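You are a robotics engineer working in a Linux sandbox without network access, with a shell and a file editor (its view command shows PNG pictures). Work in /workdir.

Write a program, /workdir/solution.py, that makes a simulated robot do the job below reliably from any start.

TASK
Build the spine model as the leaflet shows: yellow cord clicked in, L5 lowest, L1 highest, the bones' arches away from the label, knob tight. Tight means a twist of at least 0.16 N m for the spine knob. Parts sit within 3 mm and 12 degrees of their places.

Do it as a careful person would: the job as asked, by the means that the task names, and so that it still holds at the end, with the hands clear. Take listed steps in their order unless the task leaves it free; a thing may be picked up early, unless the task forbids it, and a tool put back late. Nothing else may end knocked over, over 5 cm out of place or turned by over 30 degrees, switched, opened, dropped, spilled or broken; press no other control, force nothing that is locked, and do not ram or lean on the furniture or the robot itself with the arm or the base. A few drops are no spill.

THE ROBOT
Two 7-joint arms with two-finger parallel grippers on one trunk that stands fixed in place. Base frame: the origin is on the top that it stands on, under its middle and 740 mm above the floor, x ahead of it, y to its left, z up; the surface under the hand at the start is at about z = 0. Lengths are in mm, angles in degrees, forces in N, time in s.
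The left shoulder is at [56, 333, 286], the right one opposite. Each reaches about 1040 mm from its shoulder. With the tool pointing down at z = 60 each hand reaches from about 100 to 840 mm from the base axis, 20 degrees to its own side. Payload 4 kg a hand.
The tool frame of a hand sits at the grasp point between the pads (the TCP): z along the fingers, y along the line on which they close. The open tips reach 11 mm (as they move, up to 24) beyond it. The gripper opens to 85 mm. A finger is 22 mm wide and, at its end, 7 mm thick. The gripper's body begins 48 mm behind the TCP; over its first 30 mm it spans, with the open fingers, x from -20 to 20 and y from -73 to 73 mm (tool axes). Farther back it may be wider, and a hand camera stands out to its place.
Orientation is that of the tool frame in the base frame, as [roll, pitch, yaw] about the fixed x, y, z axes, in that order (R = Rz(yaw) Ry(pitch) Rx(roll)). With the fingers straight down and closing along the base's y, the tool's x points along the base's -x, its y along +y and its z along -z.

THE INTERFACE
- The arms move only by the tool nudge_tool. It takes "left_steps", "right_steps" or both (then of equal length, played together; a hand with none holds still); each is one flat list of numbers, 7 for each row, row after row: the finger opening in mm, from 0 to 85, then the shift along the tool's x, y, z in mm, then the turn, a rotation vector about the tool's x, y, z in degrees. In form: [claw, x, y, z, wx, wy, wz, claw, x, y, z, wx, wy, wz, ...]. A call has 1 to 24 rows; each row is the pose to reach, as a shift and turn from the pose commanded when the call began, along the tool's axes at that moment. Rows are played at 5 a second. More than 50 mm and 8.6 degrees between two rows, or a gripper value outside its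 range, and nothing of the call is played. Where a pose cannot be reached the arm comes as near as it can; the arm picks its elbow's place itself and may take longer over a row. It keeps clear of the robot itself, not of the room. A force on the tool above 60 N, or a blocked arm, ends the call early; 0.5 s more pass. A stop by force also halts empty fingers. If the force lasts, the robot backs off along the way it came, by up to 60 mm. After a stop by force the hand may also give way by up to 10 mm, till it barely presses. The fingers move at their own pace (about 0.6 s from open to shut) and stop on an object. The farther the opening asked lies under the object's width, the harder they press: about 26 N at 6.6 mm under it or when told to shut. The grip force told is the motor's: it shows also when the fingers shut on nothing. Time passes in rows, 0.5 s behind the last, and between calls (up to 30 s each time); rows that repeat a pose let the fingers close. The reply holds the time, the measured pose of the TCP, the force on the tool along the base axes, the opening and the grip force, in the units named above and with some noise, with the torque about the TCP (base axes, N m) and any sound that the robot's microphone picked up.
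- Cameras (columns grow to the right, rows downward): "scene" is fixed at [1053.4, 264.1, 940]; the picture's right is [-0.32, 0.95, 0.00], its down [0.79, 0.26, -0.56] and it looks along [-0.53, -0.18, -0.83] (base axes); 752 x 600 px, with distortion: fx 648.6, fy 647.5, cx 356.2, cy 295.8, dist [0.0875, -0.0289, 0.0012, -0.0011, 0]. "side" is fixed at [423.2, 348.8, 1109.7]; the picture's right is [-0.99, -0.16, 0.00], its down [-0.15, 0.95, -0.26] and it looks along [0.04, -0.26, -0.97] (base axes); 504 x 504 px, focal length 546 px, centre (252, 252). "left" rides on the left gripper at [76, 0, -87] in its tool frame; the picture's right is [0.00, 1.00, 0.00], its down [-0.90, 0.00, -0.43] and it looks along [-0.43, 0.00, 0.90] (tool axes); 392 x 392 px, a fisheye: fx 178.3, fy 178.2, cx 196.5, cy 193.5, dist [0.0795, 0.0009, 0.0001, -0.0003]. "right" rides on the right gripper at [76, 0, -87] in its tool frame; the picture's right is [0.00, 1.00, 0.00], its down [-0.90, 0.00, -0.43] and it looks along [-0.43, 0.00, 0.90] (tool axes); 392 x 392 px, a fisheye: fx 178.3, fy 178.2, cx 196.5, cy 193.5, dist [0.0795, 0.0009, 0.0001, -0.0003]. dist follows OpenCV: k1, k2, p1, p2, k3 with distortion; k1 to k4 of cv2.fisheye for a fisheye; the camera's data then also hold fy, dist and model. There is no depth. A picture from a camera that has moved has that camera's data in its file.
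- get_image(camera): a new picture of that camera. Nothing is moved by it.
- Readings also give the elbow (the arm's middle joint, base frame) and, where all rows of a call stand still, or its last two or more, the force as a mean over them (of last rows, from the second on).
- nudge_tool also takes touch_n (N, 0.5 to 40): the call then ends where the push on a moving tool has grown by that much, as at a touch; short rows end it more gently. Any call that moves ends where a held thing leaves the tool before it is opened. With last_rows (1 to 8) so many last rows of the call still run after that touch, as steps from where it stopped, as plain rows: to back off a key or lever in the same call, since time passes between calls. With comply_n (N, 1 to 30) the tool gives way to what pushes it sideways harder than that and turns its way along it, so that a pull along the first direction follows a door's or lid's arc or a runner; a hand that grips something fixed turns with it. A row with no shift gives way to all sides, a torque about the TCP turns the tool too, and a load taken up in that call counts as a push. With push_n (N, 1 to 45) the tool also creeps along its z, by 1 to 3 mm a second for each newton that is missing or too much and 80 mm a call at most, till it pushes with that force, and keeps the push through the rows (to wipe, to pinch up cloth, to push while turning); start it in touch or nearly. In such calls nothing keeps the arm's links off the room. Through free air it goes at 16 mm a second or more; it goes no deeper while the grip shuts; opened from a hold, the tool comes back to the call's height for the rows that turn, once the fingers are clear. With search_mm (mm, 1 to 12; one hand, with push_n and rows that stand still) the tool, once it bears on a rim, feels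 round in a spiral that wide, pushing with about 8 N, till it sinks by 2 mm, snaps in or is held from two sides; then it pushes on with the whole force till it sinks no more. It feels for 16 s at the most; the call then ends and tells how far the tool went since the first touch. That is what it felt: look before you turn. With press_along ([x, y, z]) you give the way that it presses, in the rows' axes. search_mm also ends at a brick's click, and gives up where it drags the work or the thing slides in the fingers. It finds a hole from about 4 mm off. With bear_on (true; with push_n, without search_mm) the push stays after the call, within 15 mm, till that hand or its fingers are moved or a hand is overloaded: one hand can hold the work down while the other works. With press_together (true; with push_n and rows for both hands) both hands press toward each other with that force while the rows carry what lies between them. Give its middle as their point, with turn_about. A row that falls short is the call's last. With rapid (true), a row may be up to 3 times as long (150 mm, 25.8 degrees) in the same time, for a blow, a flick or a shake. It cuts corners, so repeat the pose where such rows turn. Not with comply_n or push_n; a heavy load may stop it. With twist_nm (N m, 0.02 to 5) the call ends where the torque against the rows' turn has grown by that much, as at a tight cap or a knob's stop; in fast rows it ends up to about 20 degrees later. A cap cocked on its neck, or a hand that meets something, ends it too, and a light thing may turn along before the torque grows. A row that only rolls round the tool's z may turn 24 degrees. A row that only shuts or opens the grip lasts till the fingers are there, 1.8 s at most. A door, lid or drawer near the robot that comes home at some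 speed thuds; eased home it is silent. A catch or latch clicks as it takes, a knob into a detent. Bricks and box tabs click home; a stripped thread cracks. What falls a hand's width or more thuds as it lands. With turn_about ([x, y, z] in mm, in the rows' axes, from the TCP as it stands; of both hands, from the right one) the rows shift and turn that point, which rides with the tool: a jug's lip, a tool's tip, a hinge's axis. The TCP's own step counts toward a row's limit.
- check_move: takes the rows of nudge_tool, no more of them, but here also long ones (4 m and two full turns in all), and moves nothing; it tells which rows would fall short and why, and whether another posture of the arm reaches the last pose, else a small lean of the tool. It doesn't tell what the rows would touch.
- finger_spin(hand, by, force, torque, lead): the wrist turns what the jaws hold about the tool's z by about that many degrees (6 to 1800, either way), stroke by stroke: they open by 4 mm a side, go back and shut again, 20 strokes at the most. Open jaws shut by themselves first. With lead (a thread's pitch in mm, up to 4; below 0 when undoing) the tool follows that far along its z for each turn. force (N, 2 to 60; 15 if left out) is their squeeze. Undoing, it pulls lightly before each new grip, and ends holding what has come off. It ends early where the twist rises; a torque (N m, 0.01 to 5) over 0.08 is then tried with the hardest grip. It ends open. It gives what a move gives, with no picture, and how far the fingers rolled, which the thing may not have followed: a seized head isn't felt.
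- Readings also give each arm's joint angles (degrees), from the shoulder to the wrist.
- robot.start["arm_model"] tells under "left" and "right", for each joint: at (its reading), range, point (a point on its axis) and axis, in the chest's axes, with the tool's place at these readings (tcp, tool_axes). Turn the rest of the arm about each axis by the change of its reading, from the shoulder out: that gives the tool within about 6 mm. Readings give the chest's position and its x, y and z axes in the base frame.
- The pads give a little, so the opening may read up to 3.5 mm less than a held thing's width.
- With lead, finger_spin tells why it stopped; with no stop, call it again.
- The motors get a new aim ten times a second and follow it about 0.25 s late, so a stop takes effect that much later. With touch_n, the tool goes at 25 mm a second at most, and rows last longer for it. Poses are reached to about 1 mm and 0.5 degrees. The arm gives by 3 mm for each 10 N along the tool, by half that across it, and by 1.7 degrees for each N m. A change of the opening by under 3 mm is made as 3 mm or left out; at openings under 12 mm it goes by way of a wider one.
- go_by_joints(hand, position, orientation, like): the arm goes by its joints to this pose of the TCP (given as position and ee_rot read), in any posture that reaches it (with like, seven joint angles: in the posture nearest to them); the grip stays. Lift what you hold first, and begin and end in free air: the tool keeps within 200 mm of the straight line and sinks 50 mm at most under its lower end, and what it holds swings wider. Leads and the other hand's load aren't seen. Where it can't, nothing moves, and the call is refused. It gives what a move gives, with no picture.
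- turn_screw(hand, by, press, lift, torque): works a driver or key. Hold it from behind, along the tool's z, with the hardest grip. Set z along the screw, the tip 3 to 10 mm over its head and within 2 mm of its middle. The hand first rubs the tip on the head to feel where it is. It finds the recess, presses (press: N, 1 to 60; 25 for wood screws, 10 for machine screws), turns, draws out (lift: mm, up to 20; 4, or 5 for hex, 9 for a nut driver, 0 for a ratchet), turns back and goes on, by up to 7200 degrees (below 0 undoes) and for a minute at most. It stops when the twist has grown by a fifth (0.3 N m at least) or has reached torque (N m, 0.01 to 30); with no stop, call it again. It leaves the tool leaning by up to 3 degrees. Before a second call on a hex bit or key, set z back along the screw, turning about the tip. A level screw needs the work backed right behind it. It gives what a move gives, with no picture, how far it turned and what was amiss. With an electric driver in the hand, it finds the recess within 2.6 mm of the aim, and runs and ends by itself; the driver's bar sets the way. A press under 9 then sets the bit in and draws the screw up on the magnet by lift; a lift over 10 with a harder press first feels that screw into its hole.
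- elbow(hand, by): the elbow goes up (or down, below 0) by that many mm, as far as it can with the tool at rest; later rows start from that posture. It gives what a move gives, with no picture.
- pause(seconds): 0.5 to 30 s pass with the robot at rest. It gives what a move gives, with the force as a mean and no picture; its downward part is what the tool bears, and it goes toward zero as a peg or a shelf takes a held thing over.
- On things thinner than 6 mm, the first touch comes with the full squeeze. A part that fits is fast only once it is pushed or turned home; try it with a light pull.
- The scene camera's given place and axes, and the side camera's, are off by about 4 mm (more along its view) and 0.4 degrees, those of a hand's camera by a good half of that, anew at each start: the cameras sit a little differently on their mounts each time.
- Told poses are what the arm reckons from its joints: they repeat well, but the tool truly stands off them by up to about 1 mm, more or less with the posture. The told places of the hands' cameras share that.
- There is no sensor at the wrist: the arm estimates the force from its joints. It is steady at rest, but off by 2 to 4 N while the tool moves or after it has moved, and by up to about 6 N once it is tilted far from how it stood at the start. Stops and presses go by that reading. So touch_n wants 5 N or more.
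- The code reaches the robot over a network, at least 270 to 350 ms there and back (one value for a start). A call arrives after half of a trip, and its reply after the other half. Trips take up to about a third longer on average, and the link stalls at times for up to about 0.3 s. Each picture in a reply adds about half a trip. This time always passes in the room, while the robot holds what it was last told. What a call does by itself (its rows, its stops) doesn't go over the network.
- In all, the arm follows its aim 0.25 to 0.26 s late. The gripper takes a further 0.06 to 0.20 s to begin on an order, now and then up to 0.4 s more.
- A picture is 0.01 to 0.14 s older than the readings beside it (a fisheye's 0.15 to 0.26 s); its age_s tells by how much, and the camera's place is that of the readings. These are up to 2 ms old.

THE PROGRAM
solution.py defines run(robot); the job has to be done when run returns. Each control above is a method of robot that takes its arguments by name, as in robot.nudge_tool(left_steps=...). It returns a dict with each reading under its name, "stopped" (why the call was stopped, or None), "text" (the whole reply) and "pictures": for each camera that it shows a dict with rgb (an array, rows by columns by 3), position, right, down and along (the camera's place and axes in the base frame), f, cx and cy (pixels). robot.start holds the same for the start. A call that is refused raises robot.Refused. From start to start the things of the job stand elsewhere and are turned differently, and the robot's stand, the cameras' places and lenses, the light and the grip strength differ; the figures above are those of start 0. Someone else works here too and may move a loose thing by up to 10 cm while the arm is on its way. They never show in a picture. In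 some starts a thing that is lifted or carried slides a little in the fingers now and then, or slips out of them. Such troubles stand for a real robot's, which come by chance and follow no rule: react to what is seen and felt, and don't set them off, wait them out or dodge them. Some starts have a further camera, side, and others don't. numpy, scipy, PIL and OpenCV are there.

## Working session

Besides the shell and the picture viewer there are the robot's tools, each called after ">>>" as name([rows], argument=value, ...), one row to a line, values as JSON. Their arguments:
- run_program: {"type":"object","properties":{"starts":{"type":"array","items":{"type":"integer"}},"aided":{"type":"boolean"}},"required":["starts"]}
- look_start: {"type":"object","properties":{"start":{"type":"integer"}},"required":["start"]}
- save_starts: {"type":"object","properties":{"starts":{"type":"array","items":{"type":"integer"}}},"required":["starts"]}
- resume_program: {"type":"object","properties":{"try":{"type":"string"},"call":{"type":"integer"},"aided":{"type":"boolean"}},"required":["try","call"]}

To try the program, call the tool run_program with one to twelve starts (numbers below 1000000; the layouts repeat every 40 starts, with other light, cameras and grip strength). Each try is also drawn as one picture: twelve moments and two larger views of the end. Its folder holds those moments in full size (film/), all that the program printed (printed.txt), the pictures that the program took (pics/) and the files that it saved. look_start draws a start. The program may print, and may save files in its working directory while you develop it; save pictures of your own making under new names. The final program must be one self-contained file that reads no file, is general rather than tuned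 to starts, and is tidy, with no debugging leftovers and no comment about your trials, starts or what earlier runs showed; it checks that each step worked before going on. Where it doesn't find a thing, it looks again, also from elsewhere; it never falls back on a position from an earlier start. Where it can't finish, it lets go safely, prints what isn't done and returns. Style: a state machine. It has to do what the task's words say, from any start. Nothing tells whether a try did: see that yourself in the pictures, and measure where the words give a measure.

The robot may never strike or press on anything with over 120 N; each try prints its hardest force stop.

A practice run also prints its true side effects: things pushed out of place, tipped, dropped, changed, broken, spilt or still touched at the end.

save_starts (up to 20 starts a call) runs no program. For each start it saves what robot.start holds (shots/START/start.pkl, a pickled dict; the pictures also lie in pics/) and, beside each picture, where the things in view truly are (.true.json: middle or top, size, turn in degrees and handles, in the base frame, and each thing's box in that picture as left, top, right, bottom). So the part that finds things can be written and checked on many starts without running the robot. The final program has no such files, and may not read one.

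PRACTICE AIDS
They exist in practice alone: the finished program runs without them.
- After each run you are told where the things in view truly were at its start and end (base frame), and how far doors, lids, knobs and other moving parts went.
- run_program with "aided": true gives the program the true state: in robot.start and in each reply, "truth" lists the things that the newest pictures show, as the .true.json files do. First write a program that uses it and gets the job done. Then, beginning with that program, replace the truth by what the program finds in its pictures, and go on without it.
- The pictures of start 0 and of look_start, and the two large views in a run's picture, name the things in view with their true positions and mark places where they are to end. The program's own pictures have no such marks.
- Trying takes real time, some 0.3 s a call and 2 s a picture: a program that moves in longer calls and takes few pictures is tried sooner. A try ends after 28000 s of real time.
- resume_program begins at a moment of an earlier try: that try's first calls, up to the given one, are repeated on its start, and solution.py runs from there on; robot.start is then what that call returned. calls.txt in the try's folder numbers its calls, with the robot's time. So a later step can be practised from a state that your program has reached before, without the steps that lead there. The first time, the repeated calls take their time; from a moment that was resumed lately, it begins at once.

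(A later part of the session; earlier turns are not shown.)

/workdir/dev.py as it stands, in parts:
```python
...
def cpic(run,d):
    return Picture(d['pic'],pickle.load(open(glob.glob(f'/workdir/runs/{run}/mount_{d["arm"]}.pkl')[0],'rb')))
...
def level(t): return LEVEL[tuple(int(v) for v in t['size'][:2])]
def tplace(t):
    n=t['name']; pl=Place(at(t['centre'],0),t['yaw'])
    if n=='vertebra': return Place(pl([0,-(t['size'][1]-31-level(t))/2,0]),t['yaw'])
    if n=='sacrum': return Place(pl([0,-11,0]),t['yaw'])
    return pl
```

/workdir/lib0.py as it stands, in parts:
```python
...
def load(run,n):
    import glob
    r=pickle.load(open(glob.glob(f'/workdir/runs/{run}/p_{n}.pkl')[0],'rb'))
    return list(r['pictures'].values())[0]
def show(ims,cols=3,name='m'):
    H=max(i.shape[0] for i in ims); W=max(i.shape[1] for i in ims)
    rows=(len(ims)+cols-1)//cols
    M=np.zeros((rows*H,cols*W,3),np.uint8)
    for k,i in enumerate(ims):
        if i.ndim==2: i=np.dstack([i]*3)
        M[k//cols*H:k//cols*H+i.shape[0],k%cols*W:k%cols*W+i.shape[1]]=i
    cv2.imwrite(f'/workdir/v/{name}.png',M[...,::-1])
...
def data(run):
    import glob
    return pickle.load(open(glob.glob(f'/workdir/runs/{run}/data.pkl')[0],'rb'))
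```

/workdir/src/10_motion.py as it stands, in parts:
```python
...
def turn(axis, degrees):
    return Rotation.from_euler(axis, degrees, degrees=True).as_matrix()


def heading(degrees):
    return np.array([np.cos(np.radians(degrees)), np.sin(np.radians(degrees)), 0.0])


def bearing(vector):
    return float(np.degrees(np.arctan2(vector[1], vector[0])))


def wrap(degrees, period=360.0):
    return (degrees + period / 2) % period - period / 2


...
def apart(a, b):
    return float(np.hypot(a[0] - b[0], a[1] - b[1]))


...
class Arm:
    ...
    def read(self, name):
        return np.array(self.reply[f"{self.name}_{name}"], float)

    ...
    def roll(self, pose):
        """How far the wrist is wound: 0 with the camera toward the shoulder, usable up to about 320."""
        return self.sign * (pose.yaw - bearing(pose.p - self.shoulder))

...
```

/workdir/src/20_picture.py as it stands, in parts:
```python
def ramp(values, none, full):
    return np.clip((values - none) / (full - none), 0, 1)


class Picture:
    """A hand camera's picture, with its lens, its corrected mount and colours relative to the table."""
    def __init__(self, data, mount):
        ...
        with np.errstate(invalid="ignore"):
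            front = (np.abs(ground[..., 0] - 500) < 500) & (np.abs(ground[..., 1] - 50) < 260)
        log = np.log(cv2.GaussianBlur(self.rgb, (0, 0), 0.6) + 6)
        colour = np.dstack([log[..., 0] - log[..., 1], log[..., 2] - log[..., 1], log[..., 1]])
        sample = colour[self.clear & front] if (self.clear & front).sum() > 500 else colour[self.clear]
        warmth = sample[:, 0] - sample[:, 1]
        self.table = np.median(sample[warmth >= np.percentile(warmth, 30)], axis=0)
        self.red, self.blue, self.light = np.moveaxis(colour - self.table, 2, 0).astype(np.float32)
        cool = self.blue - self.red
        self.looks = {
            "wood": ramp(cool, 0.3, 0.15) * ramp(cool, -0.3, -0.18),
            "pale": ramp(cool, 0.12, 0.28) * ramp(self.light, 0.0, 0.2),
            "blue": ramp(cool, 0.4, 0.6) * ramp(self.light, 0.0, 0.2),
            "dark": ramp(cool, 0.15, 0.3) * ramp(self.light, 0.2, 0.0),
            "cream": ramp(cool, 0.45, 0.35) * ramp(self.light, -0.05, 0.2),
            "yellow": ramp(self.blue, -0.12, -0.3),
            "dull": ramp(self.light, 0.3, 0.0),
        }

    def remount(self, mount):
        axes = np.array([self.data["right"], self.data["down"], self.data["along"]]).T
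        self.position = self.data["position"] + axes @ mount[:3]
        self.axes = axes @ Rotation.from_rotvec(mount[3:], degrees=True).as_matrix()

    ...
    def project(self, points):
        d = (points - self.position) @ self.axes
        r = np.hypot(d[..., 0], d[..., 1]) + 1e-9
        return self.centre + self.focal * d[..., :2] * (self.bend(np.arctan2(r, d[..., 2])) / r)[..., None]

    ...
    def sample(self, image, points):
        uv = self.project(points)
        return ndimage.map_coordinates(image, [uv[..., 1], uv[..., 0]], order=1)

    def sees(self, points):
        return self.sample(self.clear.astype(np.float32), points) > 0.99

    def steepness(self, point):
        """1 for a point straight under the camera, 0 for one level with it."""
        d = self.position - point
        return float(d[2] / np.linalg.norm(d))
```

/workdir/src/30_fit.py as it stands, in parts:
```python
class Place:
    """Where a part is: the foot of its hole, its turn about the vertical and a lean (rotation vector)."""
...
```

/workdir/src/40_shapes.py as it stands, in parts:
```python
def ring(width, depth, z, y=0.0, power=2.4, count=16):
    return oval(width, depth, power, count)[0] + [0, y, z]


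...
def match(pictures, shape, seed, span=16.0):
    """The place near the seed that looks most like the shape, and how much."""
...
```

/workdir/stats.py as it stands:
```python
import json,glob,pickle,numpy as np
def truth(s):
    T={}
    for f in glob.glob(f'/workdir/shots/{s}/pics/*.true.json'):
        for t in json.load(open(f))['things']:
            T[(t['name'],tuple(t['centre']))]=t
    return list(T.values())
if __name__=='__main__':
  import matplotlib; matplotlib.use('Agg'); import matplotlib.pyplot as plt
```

```bash
cd /workdir; cat >> dev.py <<'E'
def shots():
    from stats import truth
    import os
    for s in sorted(int(x) for x in os.listdir('/workdir/shots')):
        st=pickle.load(open(f'/workdir/shots/{s}/start.pkl','rb'))
        yield s,[Picture(st['pictures'][c],np.zeros(6)) for c in('left','right')],truth(s)
E
cat > /tmp/a.py <<'E'
from dev import *
K={'spinal disc':DISC,'vertebra':VERTEBRAE[3],'sacrum':SACRUM,'spine knob':KNOB,'spine stand':STAND}
S={}
def add(k,P,pts,f=np.median):
    S.setdefault(k,[]).append([f(P.sample(m,pts)) for m in (P.blue-P.red,P.light,P.red,P.blue)])
def sets():
    yield from shots()
    for s in (0,3,6,10,100012,2007):
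        D=[d for d in data(f'010_start{s}') if d['tag']=='survey']
        yield s,[Picture(d['pic'],np.zeros(6)) for d in D],list({(t['name'],tuple(t['centre'])):t for d in D for t in d['truth']}.values())
for s,Ps,T in sets():
    for P in Ps:
        for t in T:
            if t['name'] not in K: continue
            sh=K[t['name']] if t['name']!='vertebra' else VERTEBRAE[level(t)]
            pl=tplace(t)
            if P.steepness(pl.p)<0.72 or not P.sees(pl(sh.around)).all(): continue
            pl,sc=match([P],sh,pl(sh.middle),9)
            if sh is SACRUM and abs(wrap(pl.yaw-t['yaw']))>90: continue
            for i,(look,w,pts) in enumerate(sh.probes): add((sh.name,i,look),P,pl(pts))
            add((sh.name,9,'wood'),P,pl(sh.around))
            if sh is KNOB: add(('knob',5,'brass'),P,pl(ring(7,7,15)))
            if t['name']=='vertebra' and sc>0.7: add(('tip',sh.level,''),P,pl(sh.tips))
for k in sorted(S):
    a=np.array(S[k]); print(k,len(a),*[n+str(np.round(np.percentile(a[:,i],[1,10,50,90,99]),2).tolist()) for i,n in enumerate(['cool','light','red','blue']) if (i>=1 if k[0]=='tip' else i<2)])
E
python - < /tmp/a.py | tr -d "',"
```

```text
(disc 0 blue) 578 cool[0.54 0.62 0.68 0.72 0.74] light[0.38 0.4 0.44 0.51 0.61]
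(disc 9 wood) 578 cool[0.01 0.03 0.07 0.11 0.18] light[-0.18 -0.11 -0.05 0.0 0.05]
(knob 0 dark) 98 cool[0.25 0.31 0.38 0.42 0.45] light[-0.56 -0.47 -0.35 -0.19 -0.02]
(knob 5 brass) 98 cool[-0.08 -0.04 0.06 0.22 0.34] light[-0.39 -0.25 0.0 0.21 0.34]
(knob 9 wood) 98 cool[-0.02 -0.0 0.01 0.05 0.07] light[-0.22 -0.17 -0.12 -0.05 -0.02]
(sacrum 0 pale) 46 cool[0.28 0.31 0.42 0.51 0.58] light[0.44 0.49 0.56 0.71 0.75]
(sacrum 9 wood) 46 cool[0.01 0.02 0.06 0.13 0.21] light[-0.17 -0.13 -0.08 -0.01 0.26]
(stand 0 dark) 123 cool[0.45 0.46 0.48 0.49 0.51] light[-0.43 -0.39 -0.29 -0.2 -0.15]
(stand 1 cream) 123 cool[0.12 0.17 0.27 0.31 0.33] light[0.26 0.31 0.37 0.43 0.46]
(stand 9 wood) 123 cool[0.03 0.04 0.06 0.09 0.12] light[-0.3 -0.25 -0.15 -0.09 -0.05]
(tip 1 ) 16 light[-0.18 -0.14 -0.08 0.04 0.16] red[-0.0 0.06 0.15 0.31 0.34] blue[0.09 0.1 0.12 0.15 0.16]
(tip 2 ) 72 light[-0.06 0.07 0.19 0.27 0.34] red[-0.06 -0.03 0.03 0.09 0.12] blue[-0.28 -0.2 -0.1 -0.01 0.06]
(tip 3 ) 80 light[-0.01 0.05 0.16 0.26 0.32] red[-0.5 -0.41 -0.3 -0.21 -0.16] blue[-0.17 -0.1 -0.05 0.04 0.09]
(tip 4 ) 40 light[-0.25 -0.18 -0.04 0.08 0.12] red[-0.31 -0.25 -0.19 -0.13 -0.12] blue[0.23 0.28 0.38 0.49 0.57]
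(tip 5 ) 45 light[-0.29 -0.21 -0.09 0.03 0.07] red[-0.04 -0.02 0.02 0.07 0.09] blue[0.23 0.28 0.41 0.53 0.59]
(vertebra 0 pale) 280 cool[0.14 0.29 0.41 0.47 0.55] light[-0.04 0.48 0.56 0.67 0.73]
(vertebra 1 pale) 280 cool[0.24 0.28 0.33 0.38 0.43] light[0.27 0.36 0.44 0.5 0.56]
(vertebra 2 dull) 280 cool[0.01 0.09 0.19 0.26 0.34] light[-0.95 -0.79 -0.47 -0.08 0.13]
(vertebra 9 wood) 280 cool[-0.01 0.01 0.05 0.13 0.19] light[-0.19 -0.14 -0.08 -0.01 0.06]
```

```bash
cd /workdir; cat > /tmp/a.py <<'E'
from dev import *
from stats import truth
ims=[]
for s in (0,3):
    t=[t for t in truth(s) if t['name']=='leaflet'][0]
    pl=Place(at(t['centre'],0),t['yaw'])
    for d in [d for d in data(f'010_start{s}') if d['tag']=='survey'][1:]:
        P=cpic(f'010_start{s}',d); im=cv2.resize(d['pic']['rgb'],None,fx=1.4,fy=1.4)
        for back,col in((134,(255,0,0)),(193,(0,0,255))):
            c=np.array([[-210,-96.5,0],[210,-96.5,0],[210,-96.5+back,265],[-210,-96.5+back,265],[-210,-96.5,0]])
            pts=np.concatenate([np.linspace(a,b,20) for a,b in zip(c,c[1:])])
            cv2.polylines(im,[(P.project(pl(pts))*1.4).astype(np.int32)],False,col)
        ims.append(im)
        print([np.round(np.median(P.sample(m,pl(np.array([[x,-96.5+.55*z,z] for x in range(-200,200,20) for z in range(10,200,20)])))),2) for m in(P.blue-P.red,P.light)])
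show(ims,3)
E
python - < /tmp/a.py | tr -d "',"
```

```text
[np.float32(0.48) np.float32(0.42)]
[np.float32(0.48) np.float32(0.52)]
[np.float32(0.47) np.float32(0.46)]Traceback (most recent call last):
  File "<stdin>", line 5, in <module>
IndexError: list index out of range
```

View /workdir/v/m.png

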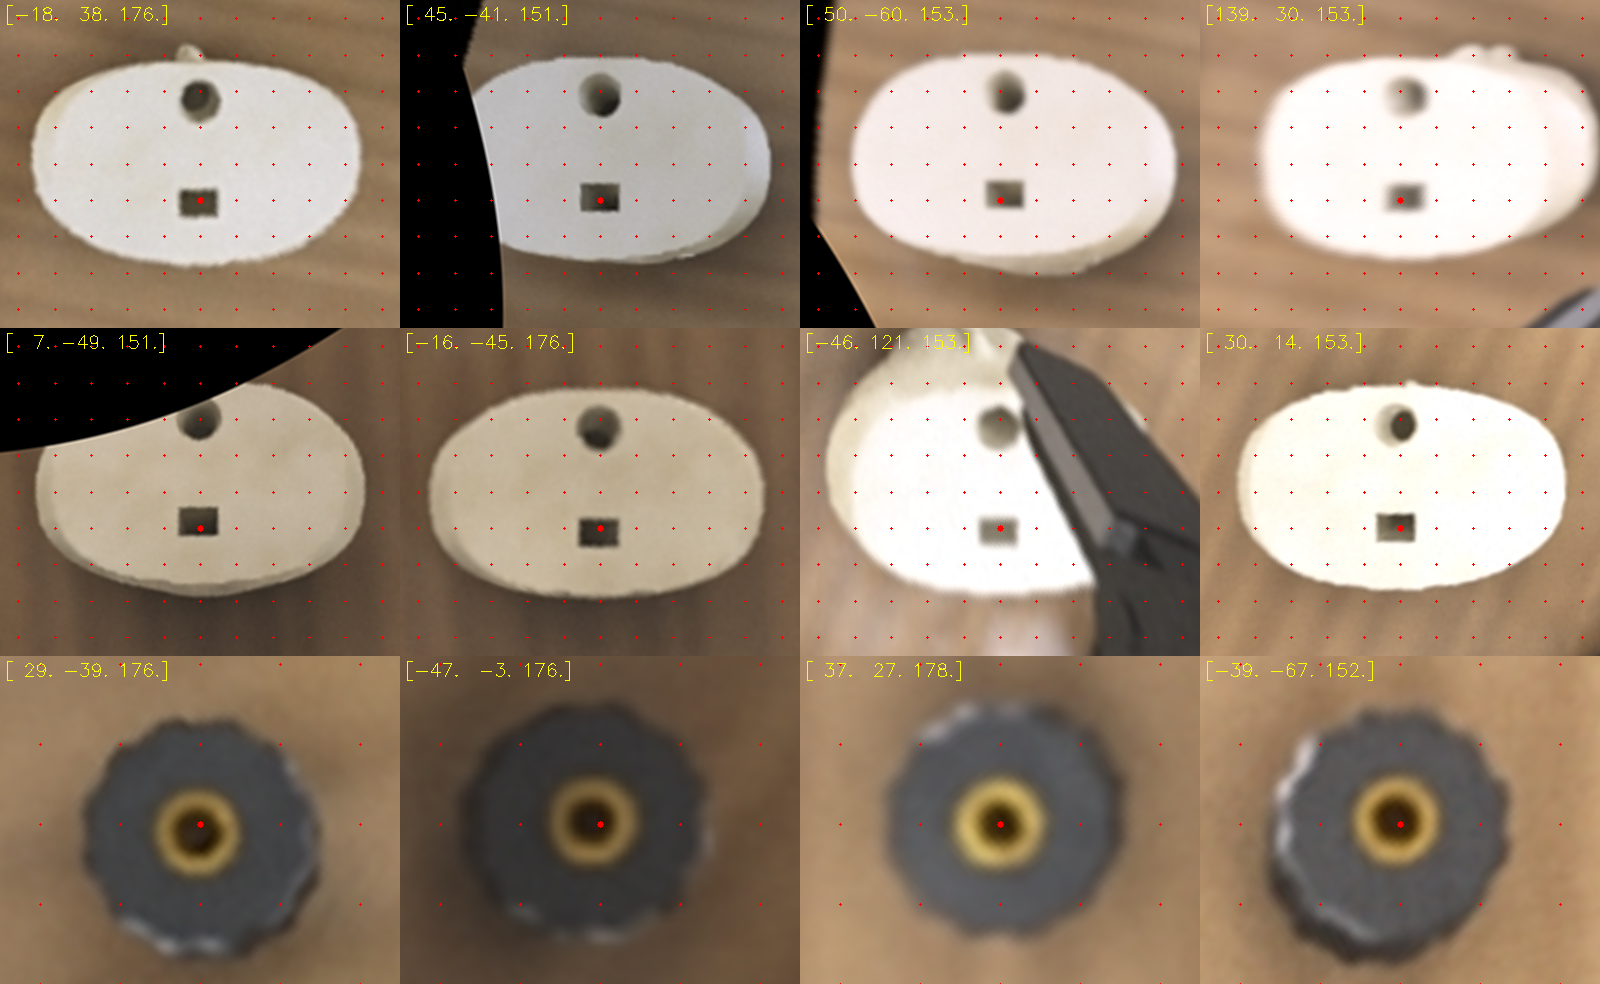

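```bash
cd /workdir; sed -i 's/for s in (0,3):/for s in (0,):/' /tmp/a.py; python - < /tmp/a.py | tr -d "',"; python - <<'E'
from stats import truth
print([(s,t['centre'][:2],t['yaw']) for s in range(40) for t in truth(s) if t['name']=='leaflet'])
E
```

```text
[np.float32(0.48) np.float32(0.42)]
[np.float32(0.48) np.float32(0.52)]
[np.float32(0.47) np.float32(0.46)]
[(0, [657.0, -276.0], 176.0), (1, [647.0, -286.0], 176.0), (2, [737.0, -286.0], 178.0), (6, [620.0, -288.0], 178.0), (7, [686.0, -284.0], 180.0), (8, [640.0, -285.0], -174.0), (9, [651.0, -267.0], 179.0), (10, [700.0, -304.0], -180.0), (12, [621.0, -303.0], -179.0), (14, [686.0, -242.0], 175.0), (15, [699.0, -283.0], -179.0), (20, [713.0, -259.0], -171.0), (21, [623.0, -296.0], 179.0), (22, [691.0, -274.0], -176.0), (23, [633.0, -286.0], 177.0), (24, [754.0, -281.0], -175.0), (26, [697.0, -287.0], -174.0), (28, [699.0, -287.0], -180.0), (29, [722.0, -282.0], 177.0), (31, [730.0, -285.0], 176.0), (33, [714.0, -281.0], 173.0), (34, [644.0, -280.0], 180.0), (35, [692.0, -280.0], -174.0), (36, [613.0, -254.0], -179.0), (38, [755.0, -273.0], 179.0)]
```

View /workdir/v/m.png

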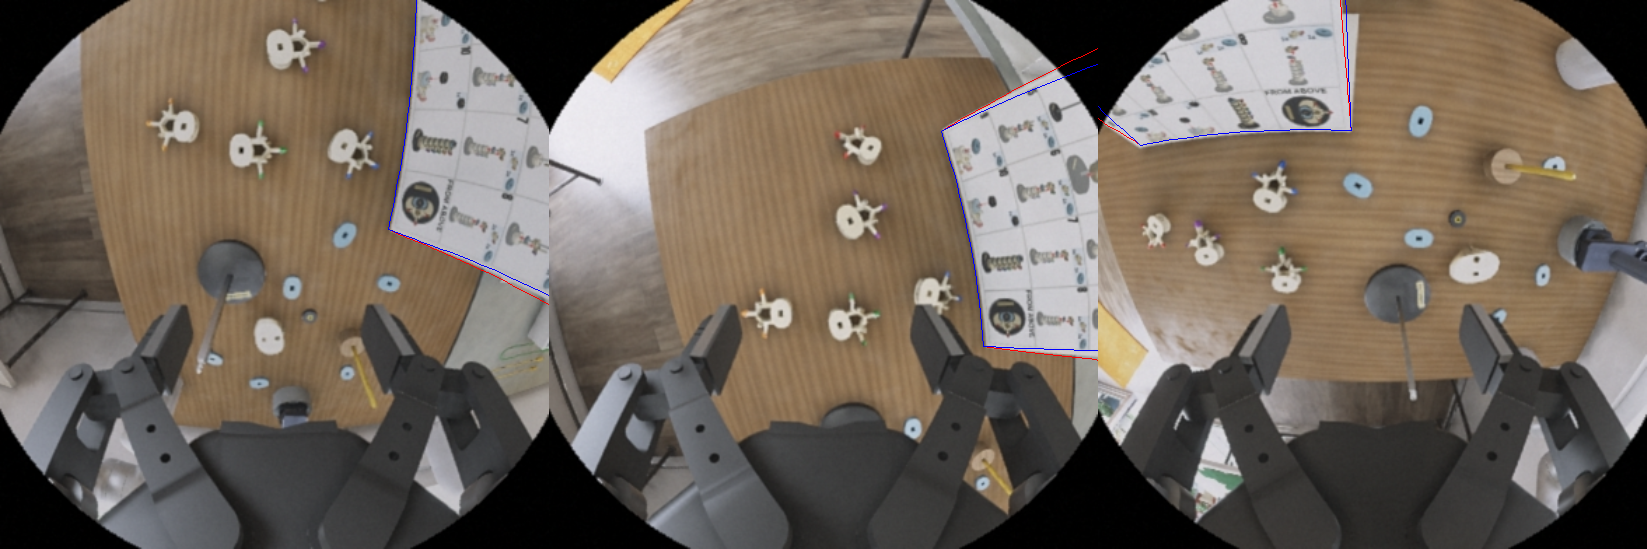

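```bash
cd /workdir; ls runs/009_start0/*.pkl runs/008*/*.pkl | tr '\n' ' ' | sed 's/runs\/00._start0\///g'; cat > /tmp/a.py <<'E'
from dev import *
ims=[]
for n in ('cord_h','cord_h2','cord_after','sac_h','d0_h','v0_h','v2_stuck','v1_after'):
    c=lib0.load('009*',n); ims.append(cv2.resize(c['rgb'][100:300,96:296],None,fx=2,fy=2,interpolation=cv2.INTER_CUBIC))
show(ims,4)
E
python - < /tmp/a.py
```

```text
p_cord_a.pkl p_cord_b.pkl p_cord_c.pkl p_cord_h.pkl p_sac_a.pkl p_sac_b.pkl p_sac_c.pkl p_sac_h.pkl p_cord_after.pkl p_cord_h.pkl p_cord_h2.pkl p_d0_after.pkl p_d0_h.pkl p_d0_pre.pkl p_d1_after.pkl p_d1_h.pkl p_d1_pre.pkl p_d2_after.pkl p_d2_h.pkl p_d2_pre.pkl p_sac_after.pkl p_sac_h.pkl p_sac_pre.pkl p_v0_after.pkl p_v0_h.pkl p_v0_pre.pkl p_v1_after.pkl p_v1_h.pkl p_v1_pre.pkl p_v2_h.pkl p_v2_pre.pkl p_v2_stuck.pkl 
```

View /workdir/v/m.png

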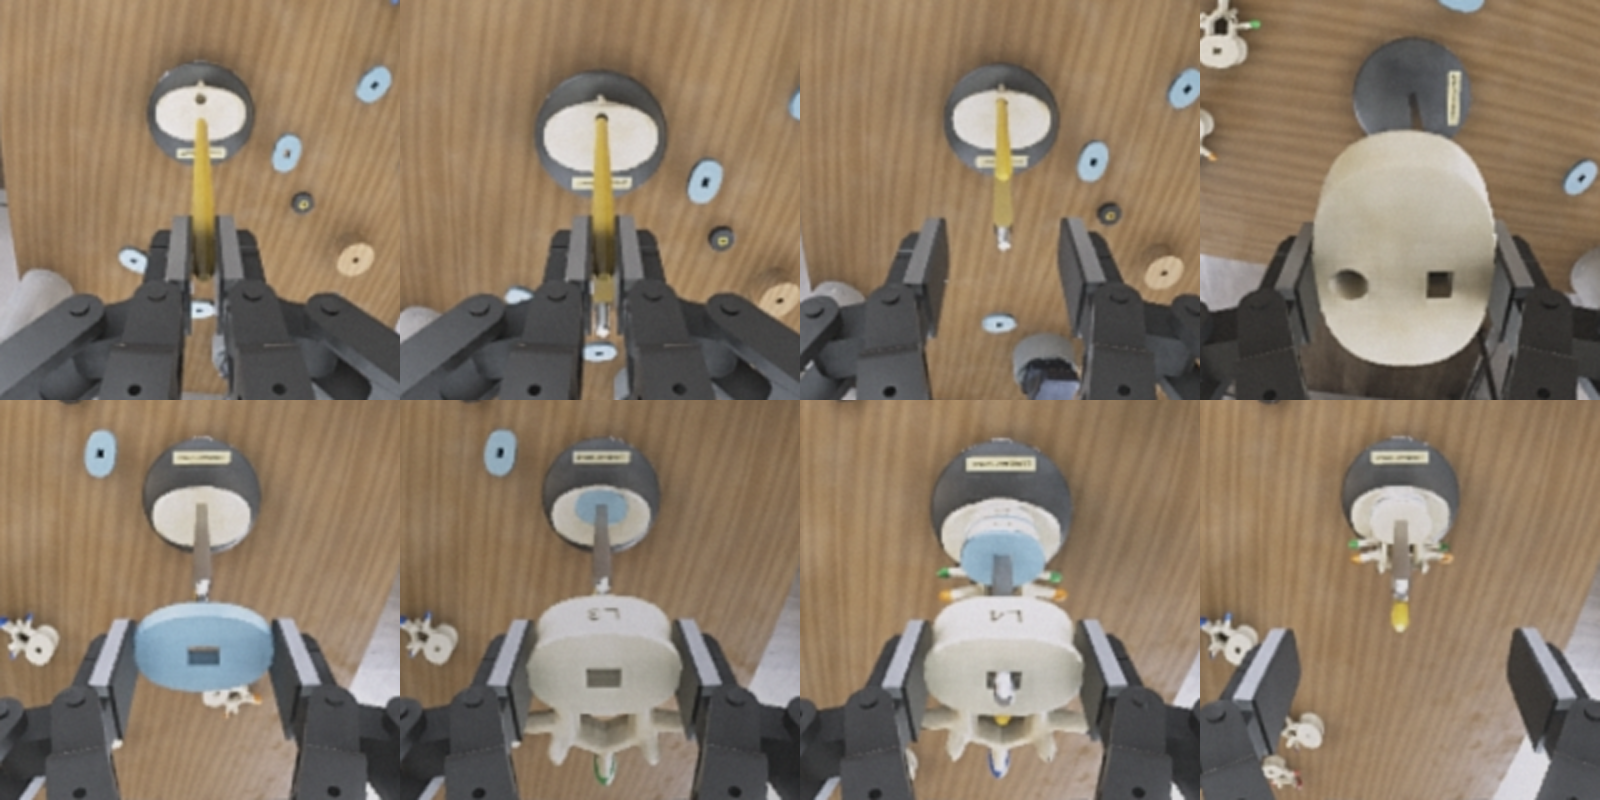

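```bash
cd /workdir; cat > src/30_fit.py <<'E'


class Place:
    """Where a part is: the foot of its hole and its orientation."""

    def __init__(self, p, yaw=0.0, R=None):
        self.p = np.array(p, float)
        self.R = turn("z", yaw) if R is None else R
        self.yaw = bearing(self.R[:, 0] - np.cross(UP, self.R[:, 1]))
        self.lean = float(np.degrees(np.arccos(min(self.R[2, 2], 1.0))))

    def __call__(self, local):
        return self.p + np.asarray(local, float) @ self.R.T

    def moved(self, motion, pivot=None):
        """Shifted by motion[:3] and turned about the pivot by the rotation vector motion[3:]."""
        pivot = self.p if pivot is None else pivot
        spin = Rotation.from_rotvec(motion[3:], degrees=True).as_matrix()
        return Place(pivot + motion[:3] + spin @ (self.p - pivot), R=spin @ self.R)


ON_TABLE = np.eye(6)[[0, 1, 5]] * [[4.0], [4.0], [5.0]]


def find_edges(picture, image, points, normals, tangents, reach):
    """Looks along each normal for the place where the image falls most steeply."""
    start = picture.project(points)
    along = picture.project(points + 0.3 * tangents) - start
    across = np.stack([along[:, 1], -along[:, 0]], 1)
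    across /= np.linalg.norm(across, axis=1, keepdims=True) + 1e-9
    outward = picture.project(points + 0.3 * normals) - start
    across *= np.where((across * outward).sum(1) < 0, -1, 1)[:, None]
    steps = np.arange(-reach - 1.5, reach + 1.51, 0.25)
    uv = start[:, None] + steps[:, None] * across[:, None]
    profile = ndimage.map_coordinates(image, [uv[..., 1], uv[..., 0]], order=1, mode="nearest")
    fall = np.maximum(-4 * ndimage.gaussian_filter1d(profile, 1.5, axis=1, order=1, mode="nearest"), 0)
    best = np.argmax(fall * np.exp(-0.5 * (steps / reach) ** 2) * (np.abs(steps) <= reach), axis=1)
    strength = fall[np.arange(len(best)), best]
    near = np.abs(steps - steps[best][:, None]) <= 1.5
    mass = near * np.maximum(fall - 0.55 * strength[:, None], 0) + 1e-9
    offset = (mass * steps).sum(1) / mass.sum(1)
    return start + offset[:, None] * across, across, strength


class Fit:
    """Moves a shape until its outline lies on a picture's edges.

    Each of the freedoms is a motion of the size that is to be expected.
    share tells how much of the outline ends up on an edge."""

    def __init__(self, picture, shape, place, freedoms=ON_TABLE, reaches=(3.5, 2.5, 1.5), pivot=None):
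        self.picture = picture
        image, held = shape.image(picture), pivot is not None
        x = np.zeros(len(freedoms) + 1)

        def misses(y):
            return self.misses(place.moved(y[:-1] @ freedoms, pivot), 0.1 * y[-1])

        for reach in reaches:
            now = place.moved(x[:-1] @ freedoms, pivot)
            self.local, normals, tangents = shape.outline(now.R.T @ (picture.position - now.p), held)
            self.edge, self.across, strength = find_edges(picture, image, now(self.local), normals @ now.R.T,
                                                          tangents @ now.R.T, reach)
            firm = np.clip(strength / (0.08 * picture.brightness) - 0.25, 0, 1)
            for _ in range(3):
                miss = misses(x)
                slope = np.stack([(misses(x + 0.01 * e) - miss) / 0.01 for e in np.eye(len(x))], 1)
                self.weight = firm / (1 + (miss / (0.3 * reach)) ** 2)
                x -= np.linalg.solve(slope.T @ (self.weight[:, None] * slope) + 0.2 * np.eye(len(x)),
                                     slope.T @ (self.weight * miss) + 0.2 * x)
        self.place, self.swell = place.moved(x[:-1] @ freedoms, pivot), 0.1 * x[-1]
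        self.share = float(np.mean((np.abs(misses(x)) < 0.7) & (firm > 0.2)))

    def misses(self, place, swell):
        return ((self.picture.project(place(self.local)) - self.edge) * self.across).sum(1) + swell


def agree(groups, mount=None):
    """One place on the table for each group of fits; given a camera mount, that is solved for too."""
    def misses(x):
        rows = [x[:6] / [3, 3, 3, 0.4, 0.4, 0.4] * 0.5, 0.1 * x[6:]]
        for fits, y in zip(groups, x[6:].reshape(-1, 4)):
            place = fits[0].place.moved(y[:3] @ ON_TABLE)
            for fit in fits:
                if mount is not None:
                    fit.picture.remount(x[:6])
                rows.append(np.sqrt(fit.weight) * fit.misses(place, y[3]))
        return np.concatenate(rows)

    x = np.zeros(6 + 4 * len(groups))
    x[:6] = 0 if mount is None else mount
    x = least_squares(misses, x, loss="soft_l1", f_scale=0.4, diff_step=None, max_nfev=25).x
    scatter = float(np.median(np.abs(misses(x)[len(x):])))
    return [fits[0].place.moved(y[:3] @ ON_TABLE) for fits, y in zip(groups, x[6:].reshape(-1, 4))], x[:6], scatter
E
python - <<'E'
s=open('/workdir/src/20_picture.py').read()
s=s.replace('''        cool = self.blue - self.red
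''','''        self.brightness = float(np.exp(self.table[2]))
        cool = self.blue - self.red
''')
s=s.replace('''"cream": ramp(cool, 0.45, 0.35) * ramp(self.light, -0.05, 0.2),''','''"cream": ramp(cool, 0.45, 0.35) * ramp(self.light, -0.05, 0.2),
            "brass": ramp(cool, 0.35, 0.15),''')
open('/workdir/src/20_picture.py','w').write(s)
E
cat > src/40_shapes.py <<'E'


def oval(width, depth, z=0.0, y=0.0, power=2.4, count=16):
    """Points and outward normals of a level, rounded oval."""
    t = (np.arange(count) + 0.5) * 2 * np.pi / count
    d = np.stack([np.cos(t), np.sin(t)], 1)
    half = np.array([width, depth]) / 2
    xy = half * d / (np.abs(d) ** power).sum(1, keepdims=True) ** (1 / power)
    normal = np.sign(xy) * np.abs(xy / half) ** (power - 1) / half
    normal /= np.linalg.norm(normal, axis=1, keepdims=True)
    return np.c_[xy + [0, y], np.full(count, z)], np.c_[normal, np.zeros(count)]


def ring(*args, **options):
    return oval(*args, **options)[0]


def circle(diameter, z=0.0, count=16):
    return ring(diameter, diameter, z, power=2, count=count)


def oblong(width, depth, z, y=0.0, count=7):
    """Points and outward normals on the sides of a level rectangle."""
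    rows = []
    for side in (-1, 1):
        rows += [(t * width, y + side * depth / 2, z, 0, side, 0) for t in np.linspace(-0.35, 0.35, count)]
        rows += [(side * width / 2, y + t * depth, z, side, 0, 0) for t in np.linspace(-0.25, 0.25, 5)]
    return np.array(rows, float)[:, :3], np.array(rows, float)[:, 3:]


def mirrored(*points):
    return np.array([(side * x, y, z) for x, y, z in points for side in (-1, 1)], float)


def column(low, high):
    return np.arange(low, high + 1, 7.0)[:, None] * UP


def silhouette(eye, upper, lower):
    """The outermost points of two level ovals as seen from the eye, and which of them face away from it."""
    flat = [eye + (points - eye) * eye[2] / (eye[2] - points[:, 2:]) for points, _ in (upper, lower)]
    outer = ((flat[0] - flat[1]) * upper[1]).sum(1, keepdims=True) > 0
    points, normals = np.where(outer, upper[0], lower[0]), np.where(outer, upper[1], lower[1])
    return points, normals, ((eye - points) * normals).sum(1) < 0.08 * eye[2]


class Shape:
    """A kind of thing. Its origin is under its hole and its local +y is its back.

    probes: (look, weight, points) by which it is known; around: points of the table beside it;
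    solid: points that the hand has to keep clear of; period: the turn after which it looks the same."""

    period = 360.0
    middle = np.zeros(3)

    def image(self, picture):
        return picture.rgb[..., 2]

    def hole(self):
        points, normals = oblong(10.6, 7.6, self.height)
        return points, -normals

    def outline(self, eye, held):
        points, normals = (np.concatenate(side) for side in zip(*self.edges(eye, held)))
        return points, normals, np.cross(UP, normals)


class Disc(Shape):
    name, height, radius, period = "disc", 9.0, 25.0, 180.0
    probes = [("blue", 1.0, ring(35, 21, 9))]
    around = ring(60, 44)
    solid = np.r_[ring(49, 33, 9, count=24), ring(25, 16, 9, count=8)]

    def edges(self, eye, held):
        points, normals, far = silhouette(eye, *(oval(48.8, 32.7, z, power=2.45, count=48) for z in (9, 0)))
        return [(points[far | held], normals[far | held]), self.hole()]


class Vertebra(Shape):
    height, radius = 24.0, 48.0
    middle = np.array([0.0, 25.0, 0.0])
    around = np.r_[np.roll(ring(68, 48), -7, axis=0)[:10],
                   mirrored((35, 15, 0), (33, 44, 0), (22, 56, 0), (14, 66, 0))]
    arch = np.r_[mirrored((13, 22, 20), (13, 30, 20), (7, 40, 20), (22, 27, 20), (18, 38, 26)),
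                 [[0, 46, 18], [0, 52, 18]]]
    probes = [("pale", 1.0, ring(34, 22, 24, count=12)), ("pale", 1.2, arch),
              ("dull", 0.3, np.array([[0.0, 27.0, 20.0]]))]

    def __init__(self, level, span, tip_colour):
        self.name, self.tip_colour = f"L{level}", np.array(tip_colour)
        self.width, self.depth = 41.1 + 2.9 * level, 31.0 + level
        self.tips = np.r_[mirrored((span - 5, 30, 20)), [[0, 63, 14]]]
        self.solid = np.r_[ring(self.width, self.depth, 24, count=24), ring(25, 16, 24, count=8), self.arch + 3 * UP,
                           mirrored((span, 31, 22), (span - 7, 30, 22), (28, 28, 22), (4, 60, 20)), [[0, 68, 18]]]

    def edges(self, eye, held):
        points, normals, far = silhouette(eye, *(oval(self.width, self.depth, z, power=2.35, count=48)
                                                 for z in (24, 0)))
        front, canal = points[:, 1] < 0.25 * self.depth, np.abs(points[:, 0]) < 7
        free = (front & (far | held)) | (canal & far)
        return [(points[free], normals[free]), self.hole()]


class Sacrum(Shape):
    name, height, radius = "sacrum", 36.0, 45.0
    middle = np.array([0.0, 11.0, 0.0])
    socket = np.array([0.0, 28.0, 36.0])
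    probes = [("pale", 1.0, np.r_[ring(72, 46, 36, 11, count=20), mirrored((18, 11, 36))]),
              ("pale", 0.2, np.array([[0.0, -8.0, 36.0], [0.0, 19.0, 36.0]])),
              ("dull", 0.2, np.array([[0.0, 0.0, 36.0], [0.0, 29.0, 36.0]]))]
    around = ring(104, 72, 0, 11)
    solid = np.r_[ring(89, 56, 33, 11, count=32), ring(45, 28, 36, 11, count=10)]

    def edges(self, eye, held):
        points, normals, far = silhouette(eye, oval(80, 55.4, 36, 11.2, 2.5, 48), oval(89, 55.4, 30.5, 11.2, 2.5, 48))
        rim, outward = oval(12, 12, power=2, count=20)
        return [(points[far], normals[far]), self.hole(), (rim + self.socket, -outward)]


class Knob(Shape):
    name, height, radius, period = "knob", 15.0, 15.0, 0.0
    probes = [("dark", 1.0, circle(20, 15, 12)), ("brass", 0.3, circle(7, 15, 6))]
    around = circle(42)
    solid = circle(30, 15)

    def image(self, picture):
        return picture.rgb[..., 0] + 0.5 * (picture.rgb[..., 1] - picture.rgb[..., 2])

    def edges(self, eye, held):
        points, normals, far = silhouette(eye, *(oval(29, 29, z, power=2, count=24) for z in (15, 0)))
        bore, outward = oval(6.3, 6.3, 15, power=2, count=10)
        return [oval(10.8, 10.8, 15, power=2, count=20), (bore, -outward), (points[far | held], -normals[far | held])]


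class Stand(Shape):
    name, height, radius = "stand", 20.0, 62.0
    stud_top, shoulder = 242.0, 218.0
    probes = [("dark", 1.0, np.r_[circle(104, 20)[:10], circle(56, 20, 8)]),
              ("cream", 0.5, mirrored((6, -42.5, 20), (14, -42.5, 20), (23, -42.5, 20)))]
    around = circle(142, 0, 24)
    solid = np.r_[circle(124, 20, 48), circle(95, 20, 24)]

    def image(self, picture):
        return 2 * (picture.rgb[..., 2] - picture.rgb[..., 0])

    def edges(self, eye, held):
        return [silhouette(eye, *(oval(124, 124, z, power=2, count=72) for z in (20, 0)))[:2]]


class Label(Shape):
    def image(self, picture):
        return picture.rgb[..., 0]

    def edges(self, eye, held):
        return [oblong(56, 12, 20, -42.5, count=15)]


class Cord(Shape):
    name, height, radius, period = "cord", 179.0, 28.0, 0.0
    solid = column(0, 179)
    block = np.r_[circle(56, 26, 24), circle(30, 26, 8)]

    def image(self, picture):
        return 2 * (picture.rgb[..., 1] - picture.rgb[..., 2])

    def outline(self, eye, held):
        toward = heading(bearing(eye))
        side = np.cross(UP, toward)
        rows = [(z * UP + 4.5 * s * side, s * side, UP) for z in np.linspace(12 if held else 36, 150, 14)
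                for s in (-1, 1)]
        for z, way in [(174.5, -toward)] + [(4.5, toward)] * held:
            view = (z * UP - eye) / np.linalg.norm(z * UP - eye)
            out = way - (way @ view) * view
            for angle in np.radians(np.linspace(-40, 40, 5)):
                normal = np.cos(angle) * out / np.linalg.norm(out) + np.sin(angle) * side
                rows.append((z * UP + 4.5 * normal, normal, np.cross(view, normal)))
        return tuple(np.array(rows).transpose(1, 0, 2))


DISC, SACRUM, KNOB, STAND, LABEL, CORD = Disc(), Sacrum(), Knob(), Stand(), Label(), Cord()
VERTEBRAE = [Vertebra(5, 44, (0.02, 0.45)), Vertebra(4, 42, (-0.22, 0.42)), Vertebra(3, 45, (-0.33, -0.06)),
             Vertebra(2, 41, (0.04, -0.14)), Vertebra(1, 37, (0.25, 0.11))]
E
cat > src/50_find.py <<'E'


CELL = 4.0
TABLE = np.stack(np.broadcast_arrays(np.arange(-40, 1120, CELL)[:, None], np.arange(-420, 420, CELL), 0.0), -1)


def likeness(picture, shape, spots, yaws):
    """How much each spot and turn looks like the shape, from 0 to 1."""
    turns = np.array([turn("z", yaw) for yaw in yaws])

    def seen(look, local):
        points = spots[:, None, None] + np.einsum("tij,nj->tni", turns, local - shape.middle)
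        return picture.sample(picture.looks[look], points)

    inside = sum(share * seen(look, points).mean(-1) for look, share, points in shape.probes)
    beside = np.maximum(seen("wood", shape.around), seen("wood", shape.around + shape.height * UP)).mean(-1)
    return (inside / sum(probe[1] for probe in shape.probes) * beside) ** 1.5


def match(picture, shape, seed, span=12.0):
    """How much the best place near the seed looks like the shape, and that place."""
    centre, yaws = at(seed, 0), np.arange(0, max(shape.period, 1), 15.0)
    for step in (span / 3, span / 9):
        grid = np.arange(-3, 3.1) * step
        spots = np.array([centre + [x, y, 0] for x in grid for y in grid])
        scores = likeness(picture, shape, spots, yaws)
        best = yaws[np.argmax(scores.max(0))]
        turned = wrap(yaws - best, max(shape.period, 1))
        top = np.maximum(scores - scores.max() + 0.04, 0) * (np.abs(turned) < 40)
        centre, yaw = top.sum(1) @ spots / top.sum(), best + top.sum(0) @ turned / top.sum()
        yaws = yaw + (np.arange(-12, 12.1, 3) if shape.period else np.zeros(1))
    return float(scores.max()), Place(centre - turn("z", yaw) @ shape.middle, yaw)


def shows(picture, shape, spot):
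    points = at(spot, shape.height) + circle(2 * shape.radius)
    return picture.steepness(at(spot, 0)) > 0.58 and picture.sees(points).mean() > 0.9


def views_of(pictures, shape, spot):
    """The pictures that show the spot, the steepest view first."""
    return sorted((picture for picture in pictures if shows(picture, shape, spot)),
                  key=lambda picture: -picture.steepness(at(spot, 0)))


def find_all(pictures, shape):
    """Every place that may hold the shape, as (likeness, place), the likeliest first."""
    seeds, sigma = [], shape.radius / CELL / 2
    for picture in pictures:
        points = TABLE + shape.height * UP
        chart = picture.sample(picture.looks[shape.probes[0][0]], points) * picture.sees(points)
        blobs = ndimage.gaussian_filter(chart, sigma) - ndimage.gaussian_filter(chart, 2.2 * sigma)
        for spot in points[(blobs == ndimage.maximum_filter(blobs, int(3 * sigma))) & (blobs > 0.12)]:
            if shows(picture, shape, spot) and all(apart(spot, other) > 10 for other in seeds):
                seeds.append(spot)
    matches = []
    for seed in seeds:
        pair = [match(picture, shape, seed, 8 + shape.radius / 4) for picture in views_of(pictures, shape, seed)[:2]]
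        score, place = max(pair, key=lambda m: m[0])
        matches.append((0.75 * score + 0.25 * min(m[0] for m in pair), place))
    found = []
    for score, place in sorted(matches, key=lambda m: -m[0]):
        if all(apart(place(shape.middle), other(shape.middle)) > shape.radius for _, other in found):
            found.append((score, place))
    return found


def colour_misfit(picture, shape, place):
    """How far the colour of a vertebra's three tips is from that of the shape."""
    points = place(shape.tips[:, None] + np.r_[circle(5, count=6), circle(10, count=8)])
    colours = np.stack([picture.sample(picture.red, points), picture.sample(picture.blue, points)], -1)
    plain = np.array([-0.08, 0.12])
    way = (shape.tip_colour - plain) / np.linalg.norm(shape.tip_colour - plain)
    along = (colours - plain) @ way
    aside = np.abs((colours - plain) @ [-way[1], way[0]])
    return -float(np.sort(along - 2 * aside, axis=1)[:, -3:].mean())


def find_cord(pictures):
    """How much the likeliest place looks like the cord standing in its block, and that place."""
    def score(spots):
        total, count = 0.0, 0.0
        for picture in pictures:
            shaft, over = spots[..., None, :] + column(42, 178)[::2], spots[..., None, :] + column(200, 214)
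            total += (picture.sample(picture.looks["yellow"], shaft) * picture.sees(shaft)).mean(-1)
            total -= 0.3 * picture.sample(picture.looks["yellow"], over).mean(-1)
            count += picture.sees(shaft).mean(-1)
        return total / np.maximum(count, 0.8 * min(len(pictures), 2))

    spots = TABLE.reshape(-1, 3)
    centre = spots[np.argmax(score(spots))]
    spots = centre + np.array([(x, y, 0) for x in range(-6, 7) for y in range(-6, 7)])
    scores = score(spots)
    return float(scores.max()), Place(at(spots[scores > scores.max() - 0.05].mean(0), 6))


def table_chart(pictures, look):
    """A look as the pictures show it on the table, steep views counting most."""
    total, weights = 0.0, 1e-3
    for picture in pictures:
        weight = picture.sees(TABLE) * (picture.position[2] / np.linalg.norm(TABLE - picture.position, axis=2)) ** 6
        total, weights = total + weight * picture.sample(picture.looks[look], TABLE), weights + weight
    return total / weights


def find_leaflet(pictures):
    """How well the leaflet's front edge shows on the table, and the place of its middle."""
    chart = (table_chart(pictures, "pale") - table_chart(pictures, "wood")).astype(np.float32)
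    grid = np.arange(-60, 61) * CELL
    best = (-1.0, None)
    for yaw in np.arange(0, 360, 2.0):
        x, y = (np.add.outer(grid * axis[0], grid * axis[1]) for axis in turn("z", yaw).T[:2])
        face = (np.abs(x) < 208) & (y > 2) & (y < 40)
        table = (np.abs(x) < 235) & (y > -22) & (y < 14) & ((np.abs(x) > 214) | (y < -2))
        scores = cv2.filter2D(chart, -1, (face / face.sum() - table / table.sum()) / 2, borderType=cv2.BORDER_CONSTANT)
        if scores.max() > best[0]:
            best = (float(scores.max()), Place(TABLE.reshape(-1, 3)[scores.argmax()], yaw))
    return best
E
cat > /tmp/a.py <<'E'
from dev import *
from stats import truth
import time
K={'spinal disc':DISC,'vertebra':VERTEBRAE[2],'sacrum':SACRUM,'spine knob':KNOB,'spine stand':STAND}
for s in (0,3,6,10,100012,2007):
    D=[d for d in data(f'010_start{s}') if d['tag']=='survey']
    Ps=[Picture(d['pic'],np.zeros(6)) for d in D]
    T=list({(t['name'],tuple(t['centre'])):t for d in D for t in d['truth']}.values())
    t0=time.time()
    for n,sh in K.items():
        F=find_all(Ps,sh); good=[];bad=[]
        for sc,pl in F:
            t=min(T,key=lambda t:apart(t['centre'],pl(sh.middle)))
            d=apart(t['centre'],pl(sh.middle))
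            if t['name']==n and d<20:
                good.append(f"{sc:.2f}/{apart(tplace(t).p,pl.p):.0f}/{wrap(pl.yaw-t['yaw'],sh.period or 1):.0f}")
                if n=='vertebra':
                    m=np.array([colour_misfit(views_of(Ps,sh,pl(sh.middle))[0],v,pl) for v in VERTEBRAE]); k=5-level(t)
                    good[-1]+=f":L{level(t)} {m[k]:.2f} {np.delete(m,k).min():.2f}"
            elif sc>0.3: bad.append(f"{sc:.2f}{t['name'][-4:] if d<50 else np.round(pl.p[:2])}")
        print(s,n[-4:],len(good),good,'|',bad[:2])
    t1=time.time()
    sc,pl=find_cord(Ps); print('  cord',round(sc,2),np.round(pl.p-[t for t in T if 'nerve' in t['name']][0]['centre'],1)[:2],end='')
    t2=time.time()
    sc,pl=find_leaflet(Ps); print('  leaf',round(sc,2),np.round(pl([0,96.5,0])),round(pl.yaw),[(t['centre'],t['yaw']) for t in truth(s) if t['name']=='leaflet'],np.round([t1-t0,t2-t1,time.time()-t2],1))
E
python - < /tmp/a.py | tr -d "',"
```

```text
0 disc 6 [1.00/4/2 1.00/6/1 1.00/4/-0 0.88/4/2 0.82/5/-1 0.76/5/-0] | []
0 ebra 5 [1.00/2/1:L4 -0.37 -0.02 0.99/6/-0:L5 -0.28 -0.08 0.98/3/-0:L2 -0.20 0.04 0.98/7/-2:L3 -0.30 0.08 0.97/4/1:L1 -0.32 0.08] | [0.74crum 0.47disc]
0 crum 1 [1.00/5/2] | [0.65ebra 0.63ebra]
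0 knob 1 [1.00/6/0] | [0.33[ 985. -401.] 0.32[134. 382.]]
0 tand 1 [0.94/3/1] | [0.41[-10.   7.]]
  cord 0.99 [ 1. -5.]  leaf 0.92 [ 665. -276.    0.] 176 [([657.0 -276.0 133.0] 176.0)] [6.7 2.2 4.2]
3 disc 6 [1.00/4/-0 1.00/4/1 0.99/4/-1 0.96/3/-3 0.65/4/-6 0.64/3/-6] | []
3 ebra 5 [0.99/3/-0:L5 -0.27 -0.01 0.99/5/-1:L3 -0.33 0.15 0.99/2/-1:L4 -0.32 -0.02 0.96/4/-2:L2 -0.31 0.08 0.96/3/-1:L1 -0.30 0.10] | [0.75crum 0.49disc]
3 crum 1 [1.00/4/2] | [0.67ebra 0.64ebra]
3 knob 1 [0.99/3/0] | [0.34[ 972. -396.] 0.33[47. -5.]]
3 tand 1 [0.99/4/1] | [0.47[-4.  6.]]
  cord 0.89 [-4.3  1.5]  leaf 0.91 [ 636. -276.    0.] 180 [] [6.  1.9 4.4]
6 disc 6 [1.00/2/-3 1.00/2/0 1.00/1/-0 1.00/3/3 0.99/1/2 0.97/1/0] | []
6 ebra 5 [0.87/2/-1:L2 -0.24 0.09 0.80/3/-1:L3 -0.36 0.09 0.77/3/1:L5 -0.30 0.02 0.76/3/-2:L4 -0.26 -0.00 0.73/1/-2:L1 -0.29 0.09] | [0.71crum 0.51[ 429. -191.]]
6 crum 1 [0.98/2/-0] | [0.52ebra 0.49ebra]
6 knob 1 [0.92/1/0] | [0.32[ 920. -405.] 0.30[ 243. -406.]]
6 tand 1 [0.97/2/-0] | [0.49[-10.   6.]]
  cord 0.98 [-2.4 -1.9]  leaf 0.88 [ 621. -288.    0.] 178 [([620.0 -288.0 133.0] 178.0)] [6.1 2.6 5. ]
10 disc 6 [1.00/5/-3 1.00/6/-0 1.00/5/-2 0.99/6/-2 0.97/6/-2 0.91/8/2] | []
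10 ebra 5 [1.00/8/-0:L3 -0.34 0.18 1.00/4/-1:L2 -0.32 0.10 0.99/3/1:L1 -0.23 0.03 0.97/4/1:L4 -0.35 -0.00 0.95/7/-0:L5 -0.27 -0.04] | [0.69crum 0.48disc]
10 crum 1 [1.00/5/-2] | [0.66ebra 0.66ebra]
10 knob 1 [0.88/5/0] | [0.35[47. 18.] 0.34[ 37. -33.]]
10 tand 1 [1.00/4/-1] | [0.43[-8.  9.]]
  cord 0.96 [-5.2  1. ]  leaf 0.91 [ 708. -304.    0.] 180 [([700.0 -304.0 133.0] -180.0)] [8.  2.2 4.6]
100012 disc 6 [1.00/4/-2 1.00/3/-0 1.00/4/-5 1.00/2/2 0.98/1/0 0.93/2/0] | []
100012 ebra 5 [0.98/1/-1:L4 -0.35 0.02 0.98/3/0:L5 -0.33 0.08 0.97/1/-1:L3 -0.31 0.10 0.97/1/1:L2 -0.33 0.09 0.96/4/-0:L1 -0.35 0.02] | [0.79crum 0.48[ 428. -215.]]
100012 crum 1 [0.97/2/-3] | [0.66ebra 0.61ebra]
100012 knob 1 [0.61/3/0] | [0.33[ 923. -404.] 0.31[ 178. -404.]]
100012 tand 1 [1.00/5/-2] | [0.51[-13. -12.]]
  cord 0.95 [-3.1 -1.7]  leaf 0.9 [ 628. -304.    0.] 180 [([621.0 -303.0 133.0] -179.0)] [6.8 2.  4.7]
2007 disc 6 [1.00/2/-2 1.00/2/2 1.00/3/3 1.00/3/1 1.00/3/-0 0.99/4/3] | []
2007 ebra 5 [0.99/3/-2:L3 -0.31 0.13 0.99/6/2:L4 -0.26 -0.05 0.99/6/0:L1 -0.25 0.07 0.99/1/1:L2 -0.32 0.06 0.96/4/-1:L5 -0.27 -0.04] | [0.78crum 0.45disc]
2007 crum 1 [0.99/5/4] | [0.68ebra 0.66ebra]
2007 knob 1 [0.64/2/0] | [0.32[ 398. -402.] 0.31[ 160. -402.]]
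2007 tand 1 [0.95/5/4] | [0.43[-12.  12.]]
  cord 0.97 [-2.2  1.2]  leaf 0.93 [ 692. -284.    0.] 180 [([686.0 -284.0 133.0] 180.0)] [5.9 2.  4.4]
```

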